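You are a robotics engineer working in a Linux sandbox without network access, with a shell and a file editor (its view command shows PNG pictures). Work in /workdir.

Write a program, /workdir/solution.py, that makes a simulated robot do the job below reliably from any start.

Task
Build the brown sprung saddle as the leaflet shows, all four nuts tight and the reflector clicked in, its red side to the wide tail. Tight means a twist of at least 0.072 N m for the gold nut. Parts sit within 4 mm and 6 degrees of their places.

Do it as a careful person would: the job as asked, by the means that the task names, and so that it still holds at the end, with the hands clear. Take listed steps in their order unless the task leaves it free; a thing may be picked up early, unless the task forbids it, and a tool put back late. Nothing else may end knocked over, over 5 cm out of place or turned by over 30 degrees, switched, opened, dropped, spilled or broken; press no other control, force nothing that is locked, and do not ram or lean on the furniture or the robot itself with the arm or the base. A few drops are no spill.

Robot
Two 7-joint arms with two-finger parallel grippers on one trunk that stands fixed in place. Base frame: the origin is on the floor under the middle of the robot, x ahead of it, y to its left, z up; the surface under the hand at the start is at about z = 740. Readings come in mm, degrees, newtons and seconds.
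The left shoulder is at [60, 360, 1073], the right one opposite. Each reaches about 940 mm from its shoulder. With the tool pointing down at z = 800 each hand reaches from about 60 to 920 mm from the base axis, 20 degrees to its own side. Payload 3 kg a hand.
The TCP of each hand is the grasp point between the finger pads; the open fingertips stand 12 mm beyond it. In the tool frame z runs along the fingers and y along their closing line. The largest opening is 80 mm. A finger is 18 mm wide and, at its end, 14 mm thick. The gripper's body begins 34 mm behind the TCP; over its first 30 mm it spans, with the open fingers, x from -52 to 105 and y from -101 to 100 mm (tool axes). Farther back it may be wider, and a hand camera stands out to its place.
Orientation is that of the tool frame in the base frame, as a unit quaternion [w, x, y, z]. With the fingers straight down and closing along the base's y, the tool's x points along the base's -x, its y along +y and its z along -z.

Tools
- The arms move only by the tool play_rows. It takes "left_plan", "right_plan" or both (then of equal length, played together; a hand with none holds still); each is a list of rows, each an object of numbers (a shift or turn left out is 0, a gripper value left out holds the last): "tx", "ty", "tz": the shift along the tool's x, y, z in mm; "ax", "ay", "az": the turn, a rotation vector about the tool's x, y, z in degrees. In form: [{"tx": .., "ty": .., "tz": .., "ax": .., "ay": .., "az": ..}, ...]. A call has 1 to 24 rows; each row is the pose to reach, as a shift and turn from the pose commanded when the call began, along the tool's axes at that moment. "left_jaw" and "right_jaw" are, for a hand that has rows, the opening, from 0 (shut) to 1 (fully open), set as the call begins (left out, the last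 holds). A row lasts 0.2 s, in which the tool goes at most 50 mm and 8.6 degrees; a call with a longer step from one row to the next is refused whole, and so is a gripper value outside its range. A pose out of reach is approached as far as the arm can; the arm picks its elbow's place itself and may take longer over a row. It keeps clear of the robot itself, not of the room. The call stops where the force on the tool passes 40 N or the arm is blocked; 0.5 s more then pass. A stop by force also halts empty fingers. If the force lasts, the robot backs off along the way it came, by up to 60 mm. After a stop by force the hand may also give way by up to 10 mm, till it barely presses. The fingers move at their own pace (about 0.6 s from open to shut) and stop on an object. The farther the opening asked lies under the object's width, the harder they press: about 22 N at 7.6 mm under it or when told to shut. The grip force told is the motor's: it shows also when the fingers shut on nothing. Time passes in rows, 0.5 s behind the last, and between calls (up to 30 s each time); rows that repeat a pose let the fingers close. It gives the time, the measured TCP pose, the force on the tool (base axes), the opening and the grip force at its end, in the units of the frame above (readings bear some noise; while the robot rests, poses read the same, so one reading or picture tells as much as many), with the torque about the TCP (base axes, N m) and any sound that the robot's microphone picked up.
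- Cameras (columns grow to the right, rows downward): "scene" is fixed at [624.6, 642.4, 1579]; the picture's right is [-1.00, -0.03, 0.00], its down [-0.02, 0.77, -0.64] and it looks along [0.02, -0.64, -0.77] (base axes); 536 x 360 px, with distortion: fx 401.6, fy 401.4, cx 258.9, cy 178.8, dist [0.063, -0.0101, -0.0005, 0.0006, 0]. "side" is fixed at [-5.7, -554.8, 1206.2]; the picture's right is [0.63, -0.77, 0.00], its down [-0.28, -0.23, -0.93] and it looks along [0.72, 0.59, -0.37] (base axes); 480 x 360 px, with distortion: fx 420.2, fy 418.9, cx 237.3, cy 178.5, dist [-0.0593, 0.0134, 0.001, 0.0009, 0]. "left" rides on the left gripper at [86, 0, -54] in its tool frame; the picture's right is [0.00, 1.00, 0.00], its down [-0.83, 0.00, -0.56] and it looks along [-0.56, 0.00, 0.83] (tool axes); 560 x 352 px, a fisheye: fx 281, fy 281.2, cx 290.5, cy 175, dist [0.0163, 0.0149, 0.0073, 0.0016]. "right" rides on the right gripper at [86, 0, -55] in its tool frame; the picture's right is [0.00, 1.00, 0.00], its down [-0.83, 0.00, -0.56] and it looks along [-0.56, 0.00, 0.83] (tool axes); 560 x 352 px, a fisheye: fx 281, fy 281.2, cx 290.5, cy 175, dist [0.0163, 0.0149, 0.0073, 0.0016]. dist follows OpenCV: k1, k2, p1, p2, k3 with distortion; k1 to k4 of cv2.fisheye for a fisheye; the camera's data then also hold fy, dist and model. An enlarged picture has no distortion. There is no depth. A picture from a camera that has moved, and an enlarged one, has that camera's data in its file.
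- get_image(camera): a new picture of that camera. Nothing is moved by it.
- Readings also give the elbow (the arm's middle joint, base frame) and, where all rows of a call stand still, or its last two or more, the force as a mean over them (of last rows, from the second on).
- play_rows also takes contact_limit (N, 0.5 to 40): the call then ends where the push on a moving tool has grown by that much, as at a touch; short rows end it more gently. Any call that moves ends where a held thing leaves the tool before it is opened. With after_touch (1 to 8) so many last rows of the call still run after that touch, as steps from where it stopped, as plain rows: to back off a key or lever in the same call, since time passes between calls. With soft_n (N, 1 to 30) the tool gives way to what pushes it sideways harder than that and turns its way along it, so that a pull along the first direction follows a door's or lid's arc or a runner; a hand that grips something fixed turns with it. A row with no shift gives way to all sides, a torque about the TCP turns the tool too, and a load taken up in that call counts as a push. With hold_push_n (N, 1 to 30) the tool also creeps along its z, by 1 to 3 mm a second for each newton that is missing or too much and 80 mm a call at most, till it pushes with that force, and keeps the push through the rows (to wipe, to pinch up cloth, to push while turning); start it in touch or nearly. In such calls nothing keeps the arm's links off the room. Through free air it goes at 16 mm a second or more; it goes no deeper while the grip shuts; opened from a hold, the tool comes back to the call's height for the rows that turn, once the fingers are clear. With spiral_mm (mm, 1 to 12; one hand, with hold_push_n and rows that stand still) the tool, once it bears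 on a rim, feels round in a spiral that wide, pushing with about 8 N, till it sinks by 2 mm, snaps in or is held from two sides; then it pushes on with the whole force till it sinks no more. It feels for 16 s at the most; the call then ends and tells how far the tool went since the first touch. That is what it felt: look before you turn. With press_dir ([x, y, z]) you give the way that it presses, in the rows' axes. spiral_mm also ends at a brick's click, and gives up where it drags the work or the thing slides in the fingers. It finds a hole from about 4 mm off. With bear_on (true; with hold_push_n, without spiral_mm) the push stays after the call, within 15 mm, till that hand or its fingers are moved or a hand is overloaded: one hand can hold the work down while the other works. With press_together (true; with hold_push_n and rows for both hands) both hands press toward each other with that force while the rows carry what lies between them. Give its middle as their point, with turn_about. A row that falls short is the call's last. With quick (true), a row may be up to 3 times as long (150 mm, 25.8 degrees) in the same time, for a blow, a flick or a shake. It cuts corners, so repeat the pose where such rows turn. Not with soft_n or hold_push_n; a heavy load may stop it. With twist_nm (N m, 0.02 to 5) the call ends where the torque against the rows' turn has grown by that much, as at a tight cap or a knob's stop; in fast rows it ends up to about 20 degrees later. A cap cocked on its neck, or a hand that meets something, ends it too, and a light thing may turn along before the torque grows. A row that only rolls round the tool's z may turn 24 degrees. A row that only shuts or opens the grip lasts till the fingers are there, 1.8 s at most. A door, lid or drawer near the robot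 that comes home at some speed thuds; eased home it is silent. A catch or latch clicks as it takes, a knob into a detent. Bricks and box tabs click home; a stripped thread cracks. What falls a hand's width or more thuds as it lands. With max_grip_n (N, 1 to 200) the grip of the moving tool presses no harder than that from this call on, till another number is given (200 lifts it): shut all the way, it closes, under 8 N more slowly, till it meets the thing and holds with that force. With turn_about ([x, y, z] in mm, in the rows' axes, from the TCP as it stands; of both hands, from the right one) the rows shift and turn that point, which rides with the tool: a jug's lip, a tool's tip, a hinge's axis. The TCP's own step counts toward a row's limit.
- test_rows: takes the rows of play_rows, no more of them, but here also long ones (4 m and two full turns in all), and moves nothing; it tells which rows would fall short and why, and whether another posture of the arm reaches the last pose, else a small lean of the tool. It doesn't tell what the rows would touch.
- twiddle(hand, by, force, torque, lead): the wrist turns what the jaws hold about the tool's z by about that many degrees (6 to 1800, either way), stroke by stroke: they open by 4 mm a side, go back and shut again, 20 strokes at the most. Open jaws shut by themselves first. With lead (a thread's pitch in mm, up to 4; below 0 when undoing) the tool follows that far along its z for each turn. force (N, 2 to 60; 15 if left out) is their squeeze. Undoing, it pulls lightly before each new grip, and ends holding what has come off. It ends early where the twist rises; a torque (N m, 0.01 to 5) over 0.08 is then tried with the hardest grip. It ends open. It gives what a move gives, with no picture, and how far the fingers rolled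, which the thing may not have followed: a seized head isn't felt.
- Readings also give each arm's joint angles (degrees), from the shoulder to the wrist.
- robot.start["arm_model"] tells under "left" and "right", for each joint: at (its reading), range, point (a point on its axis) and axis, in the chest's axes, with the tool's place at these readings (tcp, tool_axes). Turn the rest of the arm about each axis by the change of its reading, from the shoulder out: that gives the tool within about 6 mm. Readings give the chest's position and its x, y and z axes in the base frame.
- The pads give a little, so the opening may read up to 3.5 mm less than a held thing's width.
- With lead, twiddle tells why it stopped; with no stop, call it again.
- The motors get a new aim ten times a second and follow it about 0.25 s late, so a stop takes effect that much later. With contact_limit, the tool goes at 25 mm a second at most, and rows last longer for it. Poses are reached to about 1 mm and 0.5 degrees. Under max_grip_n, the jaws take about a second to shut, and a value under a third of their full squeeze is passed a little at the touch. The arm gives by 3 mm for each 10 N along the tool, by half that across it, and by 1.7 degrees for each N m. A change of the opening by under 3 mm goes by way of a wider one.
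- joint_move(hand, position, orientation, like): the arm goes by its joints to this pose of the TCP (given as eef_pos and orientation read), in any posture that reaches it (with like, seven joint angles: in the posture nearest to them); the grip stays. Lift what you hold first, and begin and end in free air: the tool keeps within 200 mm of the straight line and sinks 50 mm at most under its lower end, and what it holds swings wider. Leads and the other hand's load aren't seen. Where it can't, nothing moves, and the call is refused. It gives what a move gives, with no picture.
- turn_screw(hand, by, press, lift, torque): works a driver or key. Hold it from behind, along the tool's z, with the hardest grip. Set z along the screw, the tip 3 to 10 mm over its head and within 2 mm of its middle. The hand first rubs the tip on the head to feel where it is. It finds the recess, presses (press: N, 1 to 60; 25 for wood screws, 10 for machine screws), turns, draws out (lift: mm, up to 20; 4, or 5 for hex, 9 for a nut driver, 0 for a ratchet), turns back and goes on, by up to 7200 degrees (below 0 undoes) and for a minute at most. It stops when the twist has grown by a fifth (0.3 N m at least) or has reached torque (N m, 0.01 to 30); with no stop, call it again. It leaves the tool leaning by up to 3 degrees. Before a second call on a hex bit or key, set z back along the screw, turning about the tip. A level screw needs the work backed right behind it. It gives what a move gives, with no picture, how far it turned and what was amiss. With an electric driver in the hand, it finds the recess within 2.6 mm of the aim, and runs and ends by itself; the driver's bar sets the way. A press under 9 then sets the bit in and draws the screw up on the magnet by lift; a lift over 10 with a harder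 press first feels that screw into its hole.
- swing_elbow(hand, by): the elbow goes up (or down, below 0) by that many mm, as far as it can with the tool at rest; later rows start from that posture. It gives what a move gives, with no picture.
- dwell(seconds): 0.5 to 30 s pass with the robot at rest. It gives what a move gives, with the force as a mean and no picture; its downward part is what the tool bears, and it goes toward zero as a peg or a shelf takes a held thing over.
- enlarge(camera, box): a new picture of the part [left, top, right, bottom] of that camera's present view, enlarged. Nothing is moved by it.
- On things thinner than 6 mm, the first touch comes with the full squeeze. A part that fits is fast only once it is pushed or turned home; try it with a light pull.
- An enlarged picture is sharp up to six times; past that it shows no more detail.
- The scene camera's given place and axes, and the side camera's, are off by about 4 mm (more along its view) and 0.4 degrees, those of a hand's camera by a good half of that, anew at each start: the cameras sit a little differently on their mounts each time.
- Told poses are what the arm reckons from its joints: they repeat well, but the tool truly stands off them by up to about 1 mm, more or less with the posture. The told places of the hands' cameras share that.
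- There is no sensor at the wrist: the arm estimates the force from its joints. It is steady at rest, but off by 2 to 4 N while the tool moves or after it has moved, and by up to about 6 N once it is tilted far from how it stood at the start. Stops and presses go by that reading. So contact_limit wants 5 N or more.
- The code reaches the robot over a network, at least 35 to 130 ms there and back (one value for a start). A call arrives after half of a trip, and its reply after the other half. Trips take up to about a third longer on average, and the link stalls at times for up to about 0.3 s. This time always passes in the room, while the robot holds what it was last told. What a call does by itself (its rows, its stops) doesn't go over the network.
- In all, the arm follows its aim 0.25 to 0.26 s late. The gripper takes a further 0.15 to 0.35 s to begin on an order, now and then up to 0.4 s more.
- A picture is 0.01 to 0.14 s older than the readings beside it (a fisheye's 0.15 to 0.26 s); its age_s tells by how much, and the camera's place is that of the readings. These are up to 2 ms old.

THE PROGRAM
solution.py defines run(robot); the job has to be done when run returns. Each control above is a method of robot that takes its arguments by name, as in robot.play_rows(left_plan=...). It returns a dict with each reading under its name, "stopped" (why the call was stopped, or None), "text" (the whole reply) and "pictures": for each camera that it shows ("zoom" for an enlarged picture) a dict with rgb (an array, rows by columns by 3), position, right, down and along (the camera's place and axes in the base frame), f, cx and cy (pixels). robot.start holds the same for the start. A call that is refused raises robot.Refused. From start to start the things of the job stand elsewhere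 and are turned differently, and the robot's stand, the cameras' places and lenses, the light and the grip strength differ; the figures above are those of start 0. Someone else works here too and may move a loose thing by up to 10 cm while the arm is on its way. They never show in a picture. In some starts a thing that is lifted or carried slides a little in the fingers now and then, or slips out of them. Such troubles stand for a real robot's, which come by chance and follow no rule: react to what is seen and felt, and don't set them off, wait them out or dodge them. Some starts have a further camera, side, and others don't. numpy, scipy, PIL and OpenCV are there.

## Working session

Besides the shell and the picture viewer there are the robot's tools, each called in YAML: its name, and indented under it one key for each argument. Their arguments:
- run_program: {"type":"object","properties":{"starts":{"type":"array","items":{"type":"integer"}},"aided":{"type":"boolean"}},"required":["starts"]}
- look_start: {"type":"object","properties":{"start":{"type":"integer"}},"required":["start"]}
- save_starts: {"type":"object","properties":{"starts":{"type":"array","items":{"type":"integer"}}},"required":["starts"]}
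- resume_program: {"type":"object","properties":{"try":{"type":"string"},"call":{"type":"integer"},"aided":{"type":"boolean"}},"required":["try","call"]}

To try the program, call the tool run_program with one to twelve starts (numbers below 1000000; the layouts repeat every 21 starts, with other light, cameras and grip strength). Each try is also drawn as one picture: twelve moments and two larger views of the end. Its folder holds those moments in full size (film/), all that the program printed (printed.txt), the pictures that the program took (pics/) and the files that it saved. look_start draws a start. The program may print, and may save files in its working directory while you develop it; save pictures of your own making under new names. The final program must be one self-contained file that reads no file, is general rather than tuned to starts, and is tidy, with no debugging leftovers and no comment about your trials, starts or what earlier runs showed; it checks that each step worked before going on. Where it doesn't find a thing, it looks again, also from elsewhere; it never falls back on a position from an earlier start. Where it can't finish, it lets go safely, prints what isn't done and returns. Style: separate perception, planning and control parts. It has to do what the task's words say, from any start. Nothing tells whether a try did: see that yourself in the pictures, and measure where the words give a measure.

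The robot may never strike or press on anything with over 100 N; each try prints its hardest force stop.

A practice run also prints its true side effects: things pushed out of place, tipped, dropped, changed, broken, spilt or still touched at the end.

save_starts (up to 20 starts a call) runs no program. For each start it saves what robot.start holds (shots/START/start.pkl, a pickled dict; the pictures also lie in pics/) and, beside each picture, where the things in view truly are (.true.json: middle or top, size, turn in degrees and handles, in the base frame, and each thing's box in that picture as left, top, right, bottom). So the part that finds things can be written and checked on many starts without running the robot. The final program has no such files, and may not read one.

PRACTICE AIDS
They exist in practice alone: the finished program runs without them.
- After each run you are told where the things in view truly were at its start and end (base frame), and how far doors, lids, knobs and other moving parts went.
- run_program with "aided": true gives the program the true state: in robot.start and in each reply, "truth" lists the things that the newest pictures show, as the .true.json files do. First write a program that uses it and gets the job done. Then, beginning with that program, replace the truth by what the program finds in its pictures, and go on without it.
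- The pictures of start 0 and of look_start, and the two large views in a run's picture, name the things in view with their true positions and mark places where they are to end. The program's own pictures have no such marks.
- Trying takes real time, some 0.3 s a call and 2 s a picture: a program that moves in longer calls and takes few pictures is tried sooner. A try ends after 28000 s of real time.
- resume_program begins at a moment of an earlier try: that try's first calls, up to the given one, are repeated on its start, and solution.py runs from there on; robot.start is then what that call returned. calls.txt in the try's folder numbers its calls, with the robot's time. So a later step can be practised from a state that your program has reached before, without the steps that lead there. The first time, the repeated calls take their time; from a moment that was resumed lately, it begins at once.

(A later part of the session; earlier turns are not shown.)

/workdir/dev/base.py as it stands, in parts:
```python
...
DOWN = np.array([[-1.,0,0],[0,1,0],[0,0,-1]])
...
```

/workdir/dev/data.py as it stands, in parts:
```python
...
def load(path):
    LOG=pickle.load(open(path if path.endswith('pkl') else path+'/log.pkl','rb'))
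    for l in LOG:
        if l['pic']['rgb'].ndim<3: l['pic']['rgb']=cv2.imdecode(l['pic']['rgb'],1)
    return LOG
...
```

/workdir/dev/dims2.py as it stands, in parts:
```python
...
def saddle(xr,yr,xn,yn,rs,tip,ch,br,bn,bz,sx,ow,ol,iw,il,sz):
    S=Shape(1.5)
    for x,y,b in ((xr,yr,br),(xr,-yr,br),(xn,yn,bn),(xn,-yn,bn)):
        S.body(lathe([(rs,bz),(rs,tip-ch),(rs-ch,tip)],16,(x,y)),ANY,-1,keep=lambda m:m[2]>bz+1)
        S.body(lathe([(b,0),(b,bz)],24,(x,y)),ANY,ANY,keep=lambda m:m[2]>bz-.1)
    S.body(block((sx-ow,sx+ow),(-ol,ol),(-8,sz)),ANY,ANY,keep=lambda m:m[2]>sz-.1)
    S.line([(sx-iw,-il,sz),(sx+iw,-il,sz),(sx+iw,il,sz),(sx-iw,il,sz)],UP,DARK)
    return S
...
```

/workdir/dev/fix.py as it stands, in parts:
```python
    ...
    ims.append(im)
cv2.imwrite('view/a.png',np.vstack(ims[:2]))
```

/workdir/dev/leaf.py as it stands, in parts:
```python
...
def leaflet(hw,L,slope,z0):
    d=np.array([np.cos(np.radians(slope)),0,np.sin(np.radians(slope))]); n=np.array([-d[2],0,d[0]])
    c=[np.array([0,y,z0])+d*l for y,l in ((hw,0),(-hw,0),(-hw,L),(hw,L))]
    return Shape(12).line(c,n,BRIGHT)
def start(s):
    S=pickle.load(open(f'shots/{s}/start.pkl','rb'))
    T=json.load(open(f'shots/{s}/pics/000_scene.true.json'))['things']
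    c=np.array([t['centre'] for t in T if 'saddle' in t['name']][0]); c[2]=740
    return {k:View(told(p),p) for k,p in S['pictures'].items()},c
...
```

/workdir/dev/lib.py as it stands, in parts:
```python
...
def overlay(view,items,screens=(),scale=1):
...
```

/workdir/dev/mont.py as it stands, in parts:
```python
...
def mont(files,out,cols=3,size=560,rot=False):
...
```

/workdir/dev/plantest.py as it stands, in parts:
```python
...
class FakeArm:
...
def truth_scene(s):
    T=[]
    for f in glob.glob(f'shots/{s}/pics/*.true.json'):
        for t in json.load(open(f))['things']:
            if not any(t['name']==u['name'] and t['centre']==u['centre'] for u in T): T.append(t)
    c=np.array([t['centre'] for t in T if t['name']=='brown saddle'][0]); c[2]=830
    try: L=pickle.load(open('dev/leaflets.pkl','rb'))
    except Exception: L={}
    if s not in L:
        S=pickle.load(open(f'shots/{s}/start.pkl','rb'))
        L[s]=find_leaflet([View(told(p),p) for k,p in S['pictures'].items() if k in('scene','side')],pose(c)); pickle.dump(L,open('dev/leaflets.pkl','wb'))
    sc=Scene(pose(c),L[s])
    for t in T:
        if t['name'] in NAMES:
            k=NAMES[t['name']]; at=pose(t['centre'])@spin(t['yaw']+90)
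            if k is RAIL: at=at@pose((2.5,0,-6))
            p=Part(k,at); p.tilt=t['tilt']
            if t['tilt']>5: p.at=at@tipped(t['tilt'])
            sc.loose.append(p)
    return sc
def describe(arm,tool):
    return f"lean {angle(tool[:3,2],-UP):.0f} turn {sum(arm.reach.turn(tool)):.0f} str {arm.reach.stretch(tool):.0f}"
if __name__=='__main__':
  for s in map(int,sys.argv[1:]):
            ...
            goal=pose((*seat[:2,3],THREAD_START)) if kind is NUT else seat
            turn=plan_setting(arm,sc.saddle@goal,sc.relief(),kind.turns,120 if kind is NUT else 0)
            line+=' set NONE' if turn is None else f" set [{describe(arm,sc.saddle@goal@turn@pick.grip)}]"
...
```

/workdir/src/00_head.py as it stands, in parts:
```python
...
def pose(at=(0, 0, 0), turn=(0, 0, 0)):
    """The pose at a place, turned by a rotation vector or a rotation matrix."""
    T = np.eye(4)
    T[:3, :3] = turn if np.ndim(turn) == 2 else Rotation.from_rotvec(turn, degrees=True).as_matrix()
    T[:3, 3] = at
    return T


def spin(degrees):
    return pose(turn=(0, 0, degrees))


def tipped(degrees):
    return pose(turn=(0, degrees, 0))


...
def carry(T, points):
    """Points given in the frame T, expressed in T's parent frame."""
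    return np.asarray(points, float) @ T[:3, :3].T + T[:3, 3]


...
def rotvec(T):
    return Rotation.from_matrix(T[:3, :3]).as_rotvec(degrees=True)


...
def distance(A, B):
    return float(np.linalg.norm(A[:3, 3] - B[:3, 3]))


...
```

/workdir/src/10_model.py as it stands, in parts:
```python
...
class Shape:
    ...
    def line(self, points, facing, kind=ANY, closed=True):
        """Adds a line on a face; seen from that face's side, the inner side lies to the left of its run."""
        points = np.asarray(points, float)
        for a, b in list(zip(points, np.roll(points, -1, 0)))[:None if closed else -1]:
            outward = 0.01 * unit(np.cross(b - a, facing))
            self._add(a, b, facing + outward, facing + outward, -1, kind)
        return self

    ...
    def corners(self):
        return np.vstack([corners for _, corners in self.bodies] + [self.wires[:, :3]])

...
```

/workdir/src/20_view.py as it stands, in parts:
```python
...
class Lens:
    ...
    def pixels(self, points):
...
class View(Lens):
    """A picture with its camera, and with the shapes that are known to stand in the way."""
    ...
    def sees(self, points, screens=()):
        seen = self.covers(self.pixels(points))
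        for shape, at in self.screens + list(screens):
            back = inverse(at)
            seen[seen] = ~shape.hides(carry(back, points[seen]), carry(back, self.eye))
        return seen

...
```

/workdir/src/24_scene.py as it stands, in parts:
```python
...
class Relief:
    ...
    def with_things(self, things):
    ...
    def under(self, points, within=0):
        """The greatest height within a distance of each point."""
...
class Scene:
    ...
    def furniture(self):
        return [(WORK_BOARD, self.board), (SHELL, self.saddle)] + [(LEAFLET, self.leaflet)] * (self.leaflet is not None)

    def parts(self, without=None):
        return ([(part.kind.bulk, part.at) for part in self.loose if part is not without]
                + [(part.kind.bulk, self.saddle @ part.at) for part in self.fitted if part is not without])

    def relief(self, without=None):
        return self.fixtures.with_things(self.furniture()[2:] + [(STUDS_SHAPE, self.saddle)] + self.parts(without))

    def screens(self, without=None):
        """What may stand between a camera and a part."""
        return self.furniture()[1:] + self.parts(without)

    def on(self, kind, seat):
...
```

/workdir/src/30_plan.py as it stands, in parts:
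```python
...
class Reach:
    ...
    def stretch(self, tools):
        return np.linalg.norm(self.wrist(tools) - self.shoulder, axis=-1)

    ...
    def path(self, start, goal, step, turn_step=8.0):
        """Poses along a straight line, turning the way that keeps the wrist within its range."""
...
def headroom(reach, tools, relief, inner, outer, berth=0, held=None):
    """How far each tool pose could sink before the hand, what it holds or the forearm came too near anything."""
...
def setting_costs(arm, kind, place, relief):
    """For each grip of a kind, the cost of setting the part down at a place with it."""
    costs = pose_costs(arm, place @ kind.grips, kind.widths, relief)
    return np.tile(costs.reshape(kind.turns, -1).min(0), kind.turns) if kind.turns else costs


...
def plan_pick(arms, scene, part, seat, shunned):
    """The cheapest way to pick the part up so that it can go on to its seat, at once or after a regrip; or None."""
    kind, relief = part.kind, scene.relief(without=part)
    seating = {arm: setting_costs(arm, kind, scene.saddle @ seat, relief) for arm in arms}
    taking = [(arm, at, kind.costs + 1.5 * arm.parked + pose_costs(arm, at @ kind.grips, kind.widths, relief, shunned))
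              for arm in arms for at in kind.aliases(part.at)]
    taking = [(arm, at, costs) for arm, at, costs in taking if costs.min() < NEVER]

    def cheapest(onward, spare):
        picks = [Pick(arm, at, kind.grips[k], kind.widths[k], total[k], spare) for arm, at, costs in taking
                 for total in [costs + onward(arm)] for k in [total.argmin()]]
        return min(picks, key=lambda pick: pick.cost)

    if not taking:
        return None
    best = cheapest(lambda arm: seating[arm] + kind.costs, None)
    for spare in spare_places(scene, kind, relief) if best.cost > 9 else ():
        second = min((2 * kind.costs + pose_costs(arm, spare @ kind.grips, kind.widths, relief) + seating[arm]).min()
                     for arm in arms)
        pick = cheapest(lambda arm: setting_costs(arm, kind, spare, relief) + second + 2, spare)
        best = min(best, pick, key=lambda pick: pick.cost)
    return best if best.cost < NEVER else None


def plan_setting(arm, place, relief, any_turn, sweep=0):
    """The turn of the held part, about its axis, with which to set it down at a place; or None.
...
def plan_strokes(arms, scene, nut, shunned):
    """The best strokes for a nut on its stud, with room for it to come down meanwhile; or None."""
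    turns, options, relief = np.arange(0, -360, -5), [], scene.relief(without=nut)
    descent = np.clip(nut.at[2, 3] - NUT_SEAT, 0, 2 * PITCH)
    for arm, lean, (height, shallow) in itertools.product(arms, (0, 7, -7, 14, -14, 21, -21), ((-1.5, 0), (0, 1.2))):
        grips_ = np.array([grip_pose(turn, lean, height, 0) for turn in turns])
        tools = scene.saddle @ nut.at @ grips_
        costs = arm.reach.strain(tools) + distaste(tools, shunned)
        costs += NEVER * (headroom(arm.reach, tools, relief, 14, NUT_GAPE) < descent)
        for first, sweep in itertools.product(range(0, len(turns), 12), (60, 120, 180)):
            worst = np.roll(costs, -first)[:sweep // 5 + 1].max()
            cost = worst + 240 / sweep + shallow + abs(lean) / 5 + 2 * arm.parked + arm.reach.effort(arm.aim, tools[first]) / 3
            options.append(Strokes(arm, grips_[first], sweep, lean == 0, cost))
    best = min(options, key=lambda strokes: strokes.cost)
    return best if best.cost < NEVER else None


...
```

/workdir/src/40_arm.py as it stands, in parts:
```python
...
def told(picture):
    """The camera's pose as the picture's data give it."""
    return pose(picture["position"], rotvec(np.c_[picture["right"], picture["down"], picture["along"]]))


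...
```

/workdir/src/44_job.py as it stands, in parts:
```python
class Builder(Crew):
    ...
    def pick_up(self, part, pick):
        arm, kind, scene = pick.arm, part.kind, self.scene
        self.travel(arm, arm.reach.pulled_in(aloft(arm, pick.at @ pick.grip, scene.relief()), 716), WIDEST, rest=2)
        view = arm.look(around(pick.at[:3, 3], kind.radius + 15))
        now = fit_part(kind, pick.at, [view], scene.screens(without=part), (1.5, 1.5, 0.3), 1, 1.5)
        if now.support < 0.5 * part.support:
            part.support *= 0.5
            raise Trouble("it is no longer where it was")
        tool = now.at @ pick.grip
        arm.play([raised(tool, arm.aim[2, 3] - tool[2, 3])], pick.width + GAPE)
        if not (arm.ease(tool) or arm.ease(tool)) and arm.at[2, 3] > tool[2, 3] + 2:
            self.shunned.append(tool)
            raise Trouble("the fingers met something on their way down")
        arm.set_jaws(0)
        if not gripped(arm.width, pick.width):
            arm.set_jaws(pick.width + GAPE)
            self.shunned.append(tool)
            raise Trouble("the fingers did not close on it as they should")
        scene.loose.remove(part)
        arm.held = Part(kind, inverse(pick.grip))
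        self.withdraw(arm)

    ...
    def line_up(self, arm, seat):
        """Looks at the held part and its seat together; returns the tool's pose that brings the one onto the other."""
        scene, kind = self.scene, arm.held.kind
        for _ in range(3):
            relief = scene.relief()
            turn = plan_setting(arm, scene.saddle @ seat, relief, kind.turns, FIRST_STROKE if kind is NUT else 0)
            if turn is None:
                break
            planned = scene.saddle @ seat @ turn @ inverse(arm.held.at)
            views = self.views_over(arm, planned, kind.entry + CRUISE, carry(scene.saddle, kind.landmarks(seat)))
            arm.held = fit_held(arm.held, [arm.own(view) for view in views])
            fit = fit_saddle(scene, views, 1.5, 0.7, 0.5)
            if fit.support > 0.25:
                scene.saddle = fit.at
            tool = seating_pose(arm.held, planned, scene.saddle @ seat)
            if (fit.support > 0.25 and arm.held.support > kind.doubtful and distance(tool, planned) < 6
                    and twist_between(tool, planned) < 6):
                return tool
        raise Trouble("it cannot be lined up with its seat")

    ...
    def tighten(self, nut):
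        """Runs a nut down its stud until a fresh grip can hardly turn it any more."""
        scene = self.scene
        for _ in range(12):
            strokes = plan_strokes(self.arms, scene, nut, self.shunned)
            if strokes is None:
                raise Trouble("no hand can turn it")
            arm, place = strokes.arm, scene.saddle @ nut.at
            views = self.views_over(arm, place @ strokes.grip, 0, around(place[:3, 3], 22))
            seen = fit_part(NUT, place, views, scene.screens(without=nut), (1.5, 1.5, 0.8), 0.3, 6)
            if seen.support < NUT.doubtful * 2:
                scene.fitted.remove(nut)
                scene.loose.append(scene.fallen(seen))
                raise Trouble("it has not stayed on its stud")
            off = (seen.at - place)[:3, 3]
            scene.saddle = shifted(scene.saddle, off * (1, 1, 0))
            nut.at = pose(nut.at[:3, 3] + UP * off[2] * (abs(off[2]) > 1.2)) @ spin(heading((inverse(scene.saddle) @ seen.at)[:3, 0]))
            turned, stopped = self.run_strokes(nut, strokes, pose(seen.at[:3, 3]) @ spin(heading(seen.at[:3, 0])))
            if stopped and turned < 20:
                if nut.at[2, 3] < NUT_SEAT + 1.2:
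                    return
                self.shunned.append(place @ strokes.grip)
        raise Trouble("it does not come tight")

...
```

```bash
cd /workdir; cat > dev/sub.py <<'E'
def sub(p,*pairs):
    p='/workdir/src/'+p; s=open(p).read()
    for a,b in pairs:
        assert s.count(a)==1,(p,a,s.count(a))
        s=s.replace(a,b)
    open(p,'w').write(s)
E
python3 - <<'E'
import sys; sys.path.insert(0,'/workdir/dev')
from sub import sub
sub('24_scene.py',
('''    def parts(self, without=None):
        return ([(part.kind.bulk, part.at) for part in self.loose if part is not without]
                + [(part.kind.bulk, self.saddle @ part.at) for part in self.fitted if part is not without])

    def relief(self, without=None):
        return self.fixtures.with_things(self.furniture()[2:] + [(STUDS_SHAPE, self.saddle)] + self.parts(without))

    def screens(self, without=None):
        """What may stand between a camera and a part."""
        return self.furniture()[1:] + self.parts(without)
''','''    def parts(self, *without):
        return ([(part.kind.bulk, part.at) for part in self.loose if part not in without]
                + [(part.kind.bulk, self.saddle @ part.at) for part in self.fitted if part not in without])

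    def relief(self, *without):
        return self.fixtures.with_things(self.furniture()[2:] + [(STUDS_SHAPE, self.saddle)] + self.parts(*without))

    def relief_for(self, seat):
        """The relief for setting a part on a seat: a cap's own spring is no wider than the cap, and so not in the way."""
        return self.relief(*(part for part in self.fitted if isinstance(part.kind, Spring) and distance(part.at, seat) < 25))

    def screens(self, *without):
        """What may stand between a camera and a part."""
        return self.furniture()[1:] + self.parts(*without)
'''))
sub('30_plan.py',
('''    kind, relief = part.kind, scene.relief(without=part)
    seating = {arm: setting_costs(arm, kind, scene.saddle @ seat, relief) for arm in arms}
''','''    kind, relief, round_seat = part.kind, scene.relief(part), scene.relief_for(seat)
    seating = {arm: setting_costs(arm, kind, scene.saddle @ seat, round_seat) for arm in arms}
'''),('scene.relief(without=nut)','scene.relief(nut)'))
sub('44_job.py',('scene.screens(without=part)','scene.screens(part)'),('scene.screens(without=nut)','scene.screens(nut)'),
('''            relief = scene.relief()
            turn = plan_setting(arm, scene.saddle @ seat, relief, kind.turns''','''            turn = plan_setting(arm, scene.saddle @ seat, scene.relief_for(seat), kind.turns'''))
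E
sed -i 's/sc.saddle@goal,sc.relief(),/sc.saddle@goal,sc.relief_for(seat),/' dev/plantest.py
(python3 dev/plantest.py 0 1 2 3 4 5 6 7 8 9 > /tmp/p1.txt; python3 dev/plantest.py 10 11 12 13 14 15 16 17 18 19 > /tmp/p2.txt); cat /tmp/p1.txt /tmp/p2.txt | awk '/==/ || /NONE/ || /True/ {print; next} {for(i=1;i<=NF;i++) if($i=="cost" && $(i+1)>6) print}'
```

```text
== layout 0 [690.   0.] 14
  NONE large cap [(array([-49., 168., -69.]), 15)]
  NONE small cap [(array([ 172., -226.,  -81.]), 20)]
== layout 1 [ 640. -100.] 14
  small cap   right tilt 49 cost 8.4 spare True vant 2.1 [lean 8 turn -40 str 318] 1.1s set [lean 45 turn -40 str 687]
  NONE reflector [(array([ 203., -294.,  -85.]), 90)]
== layout 2 [690. -50.] 14
  large cap   right tilt 0 cost 6.2 spare False vant 3.8 [lean 20 turn -2 str 436] 0.3s set [lean 20 turn -0 str 533]
  NONE large cap [(array([-35., 166., -69.]), 15)]
  NONE small cap [(array([-172., -209.,  -81.]), 20)]
  NONE reflector [(array([198.,  81., -70.]), 0)]
== layout 3 [690. -50.] 14
  NONE small cap [(array([ -41., -168.,  -70.]), 15), (array([ 118., -188.,  -68.]), 30)]
  NONE small cap [(array([ 118., -188.,  -68.]), 30)]
== layout 4 [ 690. -100.] 14
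  reflector   right tilt 0 cost 8.2 spare True vant 3.9 [lean 10 turn -9 str 694] 0.4s set NONE
== layout 5 [540.  50.] 14
== layout 6 [590. -50.] 14
  NONE large cap [(array([-177.,  247.,  -81.]), 13)]
== layout 7 [ 740. -100.] 14
== layout 8 [ 640. -100.] 14
  NONE small cap [(array([172., -22., -81.]), 20)]
== layout 9 [690. -50.] 14
  small cap   right tilt 35 cost 8.3 spare True vant 2.4 [lean 12 turn -14 str 698] 0.6s set [lean 30 turn -60 str 677]
== layout 10 [690.   0.] 14
  NONE large cap [(array([184.,  87., -84.]), 0)]
  NONE small cap [(array([ 172., -303.,  -81.]), 20)]
== layout 11 [740.   0.] 14
  slim spring right tilt 0 cost 6.4 spare False vant 4.6 [lean 30 turn 4 str 452] 0.3s set [lean 30 turn 40 str 633]
  nut         right tilt 0 cost 13.1 spare False vant 2.1 [lean 14 turn 60 str 599] 0.2s set [lean 14 turn 50 str 703] | r 60 l21 c9.8 | r 60 l21 c11.0 | r 60 l21 c11.0
  nut         right tilt 0 cost 7.1 spare False vant 2.3 [lean 7 turn 94 str 676] 0.2s set [lean 7 turn 30 str 695] | r 60 l14 c8.2 | r 60 l7 c8.5 | r 60 l7 c8.4
  NONE reflector [(array([ 132., -170.,  -58.]), 0)]
== layout 12 [590.   0.] 14
  NONE large cap [(array([-176.,  159.,  -81.]), 14)]
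== layout 13 [640.  50.] 14
  slim spring right tilt 0 cost 6.3 spare False vant 4.7 [lean 30 turn -0 str 470] 0.5s set [lean 30 turn 40 str 566]
  reflector   right tilt 0 cost 7.9 spare True vant 2.3 [lean 0 turn 63 str 415] 0.5s set NONE
== layout 14 [690.  50.] 14
  small cap   right tilt 45 cost 10.5 spare True vant 2.6 [lean 7 turn 150 str 382] 0.6s set [lean 45 turn 180 str 591]
  nut         right tilt 0 cost 8.9 spare False vant 2.1 [lean 7 turn 60 str 578] 0.2s set [lean 7 turn 50 str 707] | l 60 l0 c6.3 | l 60 l0 c6.3 | l 60 l0 c6.3
== layout 15 [690.   0.] 14
  NONE slim spring [(array([ 177., -102.,  -67.]), 0), (array([ 204., -281.,  -73.]), 90)]
  NONE slim spring [(array([ 204., -281.,  -73.]), 90)]
  large cap   left  tilt 33 cost 8.9 spare False vant 2.1 [lean 8 turn -22 str 369] 0.2s set [lean 38 turn 0 str 529]
== layout 16 [ 540. -100.] 14
  large cap   left  tilt 0 cost 6.1 spare False vant 2.6 [lean 20 turn -69 str 401] 0.3s set [lean 20 turn -0 str 535]
== layout 17 [ 690. -100.] 14
  NONE slim spring [(array([ 203., -292.,  -73.]), 90)]
  NONE small cap [(array([-175., -259.,  -82.]), 17)]
== layout 18 [590.  50.] 14
== layout 19 [540. 100.] 14
  small cap   left  tilt 0 cost 8.2 spare False vant 4.4 [lean 38 turn -67 str 657] 0.3s set [lean 38 turn -0 str 658]
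```

```bash
cd /workdir; python3 - <<'E'
s=open('dev/plantest.py').read()
s=s.replace("""            if t['tilt']>5: p.at=at@tipped(t['tilt'])
""","""            if t['tilt']>60: p.at=at@tipped(t['tilt']) if k is REFLECTOR else pose(t['centre'])@spin(t['yaw']+LY)@tipped(t['tilt'])
            elif t['tilt']>5:
                C=k.bulk.corners(); C=np.vstack([C,C*[.7,.7,1],C*[.4,.4,1]])
                def pen(a):
                    P=carry(pose(t['centre'],t['tilt']*np.array([np.cos(a),np.sin(a),0]))@spin(t['yaw']+90),C); return (np.maximum(sc.fixtures.under(P)+.5-P[:,2],0)**2).sum()
                a=min(np.radians(np.arange(0,360,3)),key=pen)
                p.at=pose(t['centre'],t['tilt']*np.array([np.cos(a),np.sin(a),0]))@spin(t['yaw']+90)
""").replace("LEAF={}","LY=0")
open('dev/plantest.py','w').write(s)
E
python3 - <<'E'
import sys; sys.path.insert(0,'/workdir/dev')
from plantest import *
ims=[]
for s,name,xy in ((15,'slim spring',(204,-281)),(17,'slim spring',(203,-292)),(1,'reflector',(203,-294)),(2,'reflector',(198,81)),(8,'small cap',(172,-22)),(10,'large cap',(184,87)),(15,'slim spring',(177,-102)),(11,'reflector',(132,-170))):
    sc=truth_scene(s); S=pickle.load(open(f'shots/{s}/start.pkl','rb'))
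    p=min(sc.loose,key=lambda p:np.linalg.norm(p.at[:2,3]-sc.saddle[:2,3]-xy))
    best=None
    for k,pic in S['pictures'].items():
        v=View(told(pic),pic)
        if v.sees(p.at[None,:3,3]+[0,0,10],[(SHELL,sc.saddle),(LEAFLET,sc.leaflet)])[0]:
            w=v.f[0]/np.linalg.norm(v.eye-p.at[:3,3])
            if best is None or w>best[0]: best=(w,v,k)
    v=best[1]; im=overlay(v,[(p.kind.bulk if p.kind.look!=GLINT else p.kind.shape,p.at)],scale=1)
    u=v.pixels(p.at[:3,3])[0].astype(int); h=int(110*best[0])
    raw=cv2.copyMakeBorder(v.rgb[:,:,::-1],h,h,h,h,cv2.BORDER_CONSTANT)[u[1]:u[1]+2*h,u[0]:u[0]+2*h]
    raw=cv2.resize(raw,(400,400),interpolation=cv2.INTER_CUBIC)
    for ax,col in ((0,(0,0,255)),(2,(255,0,0))):
        q=(v.pixels(np.array([p.at[:3,3],p.at[:3,3]+40*p.at[:3,ax]]))-u+h)*200/h
        cv2.line(raw,tuple(q[0].astype(int)),tuple(q[1].astype(int)),col,1)
    cv2.putText(raw,f'{s} {name} {best[2]}',(5,20),0,.6,(0,255,255),2); ims.append(raw)
mont(ims,'view/a.png',4,400)
E
```

```text
(no output)
```

View /workdir/view/a.png

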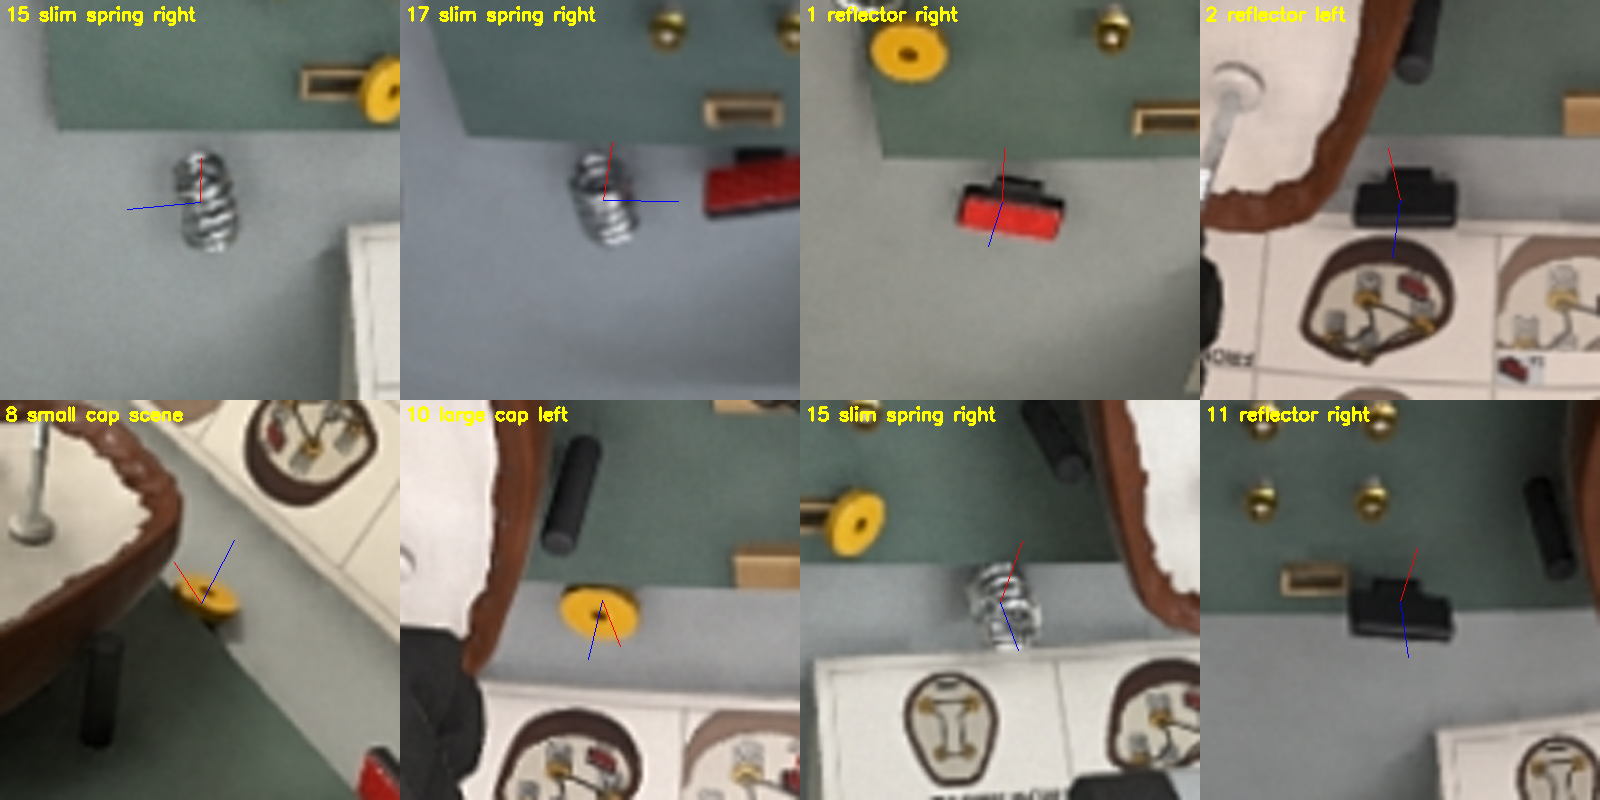

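```bash
cd /workdir; sed -i 's/^LY=0/LY=90/' dev/plantest.py; cat > dev/hard.py <<'E'
import sys; sys.path.insert(0,'/workdir/dev')
from plantest import *
def tools_for(at,X):
    R=Rotation.from_euler('ZY',X[:,:2],degrees=True).as_matrix()@DOWN[:3,:3]@Rotation.from_euler('ZX',X[:,[5,6]],degrees=True).as_matrix()
    T=np.tile(np.eye(4),(len(X),1,1)); T[:,:3,:3]=R
    T[:,:3,3]=X[:,2:3]*UP+np.einsum('nij,nj->ni',R,np.c_[X[:,3],X[:,7],X[:,4]-FINGERTIP])
    return at@T
def search(sc,p,width,lo,hi):
    rel=sc.relief(p); out=[]; rng=np.random.default_rng(0); lo=np.array(lo,float); hi=np.array(hi,float)
    for arm in (FakeArm('left',1),FakeArm('right',-1)):
        X=rng.uniform(lo,hi,(3000,8)); sig=(hi-lo)*.1
        for it in range(9):
            T=tools_for(p.at,X); op=min(80,width+GAPE+2*hi[7])
            m=np.minimum(headroom(arm.reach,T,rel,width+2,op),3)
            m=m-np.maximum(arm.reach.stretch(T)-712,0)*.5-np.maximum(np.abs(arm.reach.turn(T)[1])-145,0)*.3-100*np.maximum(np.abs(T[:,2,1])-.22-np.sin(np.radians(hi[6])),0)
            k=np.argsort(-m)[:30]; best=(m[k[0]],X[k[0]],T[k[0]])
            X=np.clip(np.vstack([X[k],X[rng.choice(k,500)]+rng.standard_normal((500,8))*sig]),lo,hi); sig*=.7
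        out.append((best[0],arm,best[1],best[2]))
    m,arm,x,T=max(out,key=lambda o:o[0])
    return f"m {m:5.1f} {arm.name[0]} x {x.round(0)} {describe(arm,T)}"
if __name__=='__main__':
  for s,name,xy in ((15,'slim spring',(204,-281)),(1,'reflector',(203,-294)),(2,'reflector',(198,81)),(8,'small cap',(172,-22)),(10,'large cap',(184,87)),(15,'slim spring',(177,-102)),(11,'reflector',(132,-170)),(0,'',(172,-226)),(0,'',(-49,168)),(3,'',(118,-188))):
    sc=truth_scene(s); p=min(sc.loose,key=lambda p:np.linalg.norm(p.at[:2,3]-sc.saddle[:2,3]-xy))
    sc.loose=[q for q in sc.loose if KINDS.index(q.kind)>KINDS.index(p.kind) or q is p]
    print(s,p.kind.name,xy,'leaflet',(sc.leaflet[:2,3]-sc.saddle[:2,3]).round(),rotvec(sc.leaflet)[2].round())
    for tag,roll,yaw,off in (('plain',0,0,0),('roll',15,0,0),('roll+yaw',15,25,0),('all',20,25,10)):
        if p.kind is REFLECTOR:
            L=135 if p.tilt>60 else 55
            for w,t in ((55.6,0),(55.6,180),(11.5,90),(11.5,270)):
                if w>20 or L<60: print('   ',tag,w,search(sc,p,w,[t,-L,4,-5,2,-yaw,-roll,-off],[t,L,15,5,10,yaw,roll,off]))
        elif p.kind.look==GLINT: print('   ',tag,search(sc,p,2*p.kind.radius,[-180,-(135 if p.tilt>60 else 55),0,-5,4,0,-roll,-off],[180,135 if p.tilt>60 else 55,17,5,10,0,roll,off]))
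        else: print('   ',tag,search(sc,p,2*p.kind.radius,[-180,-55,-1.2,-6,0,0,-roll,-off],[180,55,1.5,6,0,0,roll,off]))
E
time python3 dev/hard.py
```

```text
15 slim spring (204, -281) leaflet [216.   5.] 3.0
    plain m   3.0 r x [176. 121.  17.   1.   6.   0.   0.   0.] lean 31 turn 188 str 694
    roll m   3.0 r x [174. 119.   2.   2.   6.   0.   7.   0.] lean 29 turn 190 str 684
    roll+yaw m   3.0 r x [174. 119.   2.   2.   6.   0.   7.   0.] lean 29 turn 190 str 684
    all m   3.0 r x [177. 124.   8.   2.   5.   0.   1.   8.] lean 35 turn 188 str 681
1 reflector (203, -294) leaflet [247.  46.] -8.0
    plain 55.6 m   2.0 r x [  0. -90.   6.   4.   2.   0.   0.   0.] lean 0 turn -13 str 707
    plain 55.6 m   2.0 r x [180.  90.   4.  -2.   2.   0.   0.   0.] lean 0 turn 167 str 707
    roll 55.6 m   1.9 r x [  0. -90.   4.  -4.   2.   0.   0.   0.] lean 0 turn -13 str 711
    roll 55.6 m   2.0 r x [180.  90.   5.  -4.   2.   0.   0.   0.] lean 0 turn 167 str 706
    roll+yaw 55.6 m   2.0 r x [  0. -90.   5.   3.   2. -21.   0.   0.] lean 0 turn 8 str 708
    roll+yaw 55.6 m   1.9 r x [180.  90.   4.  -0.   2.   2.  -0.   0.] lean 0 turn 165 str 709
    all 55.6 m   1.8 r x [  0. -90.   4.  -2.   2.   1.  -0.  -6.] lean 0 turn -14 str 708
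    all 55.6 m   2.0 r x [180.  90.   8.  -3.   2.   1.   0.   6.] lean 0 turn 166 str 709
2 reflector (198, 81) leaflet [240.  72.] -1.0
    plain 55.6 m -16.6 l x [ 0. 21. 15.  5.  3.  0.  0.  0.] lean 21 turn -177 str 751
    plain 55.6 m -60.6 l x [180.  11.  15.   5.   2.   0.   0.   0.] lean 11 turn 3 str 839
    plain 11.5 m -78.9 l x [ 90. -23.  15.  -5.   2.   0.   0.   0.] lean 23 turn -87 str 781
    plain 11.5 m -82.0 l x [270.  24.  15.   5.   2.   0.   0.   0.] lean 24 turn 93 str 779
    roll 55.6 m  -2.9 l x [  0.  29.  15.   5.   3.   0. -15.   0.] lean 32 turn -181 str 724
    roll 55.6 m -44.6 l x [180.   8.  15.   5.   2.   0.  15.   0.] lean 17 turn 4 str 807
    roll 11.5 m -43.9 l x [ 90. -51.  15.   3.   2.   0. -12.   0.] lean 52 turn -81 str 736
    roll 11.5 m -46.6 l x [270.  49.  15.  -5.   2.   0.  12.   0.] lean 50 turn 98 str 736
    roll+yaw 55.6 m   2.9 l x [  0.  34.  15.   5.   2. -13. -15.   0.] lean 40 turn -169 str 712
    roll+yaw 55.6 m -16.1 l x [180. -17.  15.  -1.   2.  10.  15.   0.] lean 20 turn -9 str 750
    roll+yaw 11.5 m  -6.2 l x [ 90. -38.  15.  -5.   2.  19. -15.   0.] lean 45 turn -101 str 730
    roll+yaw 11.5 m  -6.1 l x [270.  39.  15.   5.   2.  18.  15.   0.] lean 45 turn 80 str 730
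    all 55.6 m   3.0 l x [  0.  31.  13.   2.   2.  -9. -20.  -6.] lean 39 turn -174 str 712
    all 55.6 m  -9.9 l x [180. -23.  15.  -4.   9.   7.  20.  10.] lean 28 turn -9 str 738
    all 11.5 m  -4.1 l x [ 90. -20.  15.   2.   2.  23. -20.  -3.] lean 33 turn -107 str 726
    all 11.5 m  -5.4 l x [270.  26.  15.   2.   2.  22.  20.  -5.] lean 38 turn 76 str 729
8 small cap (172, -22) leaflet [246.  42.] 3.0
    plain m -25.5 r x [-88. -18.   1.   6.   0.   0.   0.   0.] lean 3 turn -8 str 714
    roll m -16.9 r x [-105.   -9.    1.    6.    0.    0.  -15.    0.] lean 11 turn -27 str 713
    roll+yaw m -16.9 r x [-105.   -9.    1.    6.    0.    0.  -15.    0.] lean 11 turn -27 str 713
    all m -13.3 r x [-107.   -5.    1.    6.    0.    0.  -17.   -9.] lean 15 turn -29 str 712
10 large cap (184, 87) leaflet [267.  61.] -1.0
    plain m -13.9 l x [-179.   13.   -1.    6.    0.    0.    0.    0.] lean 13 turn -174 str 746
    roll m  -4.7 l x [-171.   20.    1.    6.    0.    0.  -13.    0.] lean 24 turn -168 str 713
    roll+yaw m  -4.7 l x [-171.   20.    1.    6.    0.    0.  -13.    0.] lean 24 turn -168 str 713
    all m  -5.8 l x [-172.   21.    1.    6.    0.    0.  -14.    3.] lean 25 turn -169 str 712
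15 slim spring (177, -102) leaflet [216.   5.] 3.0
    plain m   3.0 r x [-3. 21. 16.  5.  7.  0.  0.  0.] lean 21 turn 170 str 712
    roll m   3.0 r x [-5. 20. 17.  2.  9.  0. 12.  0.] lean 23 turn 170 str 698
    roll+yaw m   3.0 r x [-5. 20. 17.  2.  9.  0. 12.  0.] lean 23 turn 170 str 698
    all m   3.0 r x [-24.  11.  16.  -1.   6.   0.  19.  -8.] lean 22 turn 151 str 703
11 reflector (132, -170) leaflet [250.  72.] 6.0
    plain 55.6 m   1.3 r x [ 0. 12. 15.  5.  3.  0.  0.  0.] lean 12 turn 173 str 715
    plain 55.6 m   1.2 r x [180. -12.  15.  -5.   2.   0.   0.   0.] lean 12 turn -7 str 716
    plain 11.5 m  -1.2 r x [90. 50. 15.  5.  2.  0.  0.  0.] lean 50 turn -97 str 720
    plain 11.5 m  -1.2 r x [270. -42.  15.  -5.   2.   0.   0.   0.] lean 42 turn 83 str 720
    roll 55.6 m   3.0 r x [ 0. 21. 14.  4.  6.  0.  9.  0.] lean 23 turn 175 str 685
    roll 55.6 m   3.0 r x [180. -16.  14.  -0.   7.   0. -12.   0.] lean 20 turn -5 str 692
    roll 11.5 m   2.6 r x [90. 55. 15. -4.  3.  0. -3.  0.] lean 55 turn -99 str 712
    roll 11.5 m   3.0 r x [270.   1.   5.   4.   6.   0.  15.   0.] lean 15 turn 83 str 707
    roll+yaw 55.6 m   3.0 r x [ 0. 26.  7. -1.  4. 23.  2.  0.] lean 26 turn 150 str 677
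    roll+yaw 55.6 m   3.0 r x [180. -18.  11.   0.   2.   8.  -7.   0.] lean 20 turn -13 str 686
    roll+yaw 11.5 m   3.0 r x [ 90.  29.   9.   5.   6. -17.  -9.   0.] lean 33 turn -83 str 699
    roll+yaw 11.5 m   3.0 r x [270. -19.  11.   4.   5.  24.   8.   0.] lean 18 turn 58 str 708
    all 55.6 m   3.0 r x [  0.  22.  13.   2.   8. -14.  18.   9.] lean 25 turn 191 str 689
    all 55.6 m   3.0 r x [180. -17.   9.  -3.   4.   6.  -5.  -6.] lean 18 turn -12 str 692
    all 11.5 m   3.0 r x [ 90.  43.  12.  -1.   8. -25.  -5.  -9.] lean 45 turn -74 str 702
    all 11.5 m   3.0 r x [270. -22.  15.   1.   4. -23.  19.  -7.] lean 34 turn 103 str 682
0 small cap (172, -226) leaflet [252.  17.] -12.0
    plain m   3.0 r x [-40. -33.   1.  -3.   0.   0.   0.   0.] lean 13 turn -3 str 697
    roll m   3.0 r x [144.  36.   1.   5.   0.   0.   7.   0.] lean 17 turn 181 str 684
    roll+yaw m   3.0 r x [144.  36.   1.   5.   0.   0.   7.   0.] lean 17 turn 181 str 684
    all m   3.0 r x [142.  32.   1.   4.   0.   0.   3.   3.] lean 13 turn 179 str 696
0 large cap (-49, 168) leaflet [252.  17.] -12.0
    plain m   3.0 l x [46. 41.  1.  3.  0.  0.  0.  0.] lean 26 turn 64 str 558
    roll m   3.0 l x [44. 42.  1.  3.  0.  0.  5.  0.] lean 27 turn 63 str 548
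    roll+yaw m   3.0 l x [44. 42.  1.  3.  0.  0.  5.  0.] lean 27 turn 63 str 548
    all m   3.0 l x [-110.  -27.   -0.   -5.    0.    0.    8.   -7.] lean 13 turn -95 str 527
3 small cap (118, -188) leaflet [235.  51.] 8.0
    plain m   3.0 r x [ 82. -35.   1.  -4.   0.   0.   0.   0.] lean 6 turn 109 str 688
    roll m   3.0 r x [ 77. -26.   1.  -3.   0.   0.   1.   0.] lean 4 turn 105 str 669
    roll+yaw m   3.0 r x [ 77. -26.   1.  -3.   0.   0.   1.   0.] lean 4 turn 105 str 669
    all m   3.0 r x [148.  -6.   0.   4.   0.   0.  20.   9.] lean 9 turn 175 str 672
real	0m43.940s
user	0m40.334s
sys	0m3.656s
```

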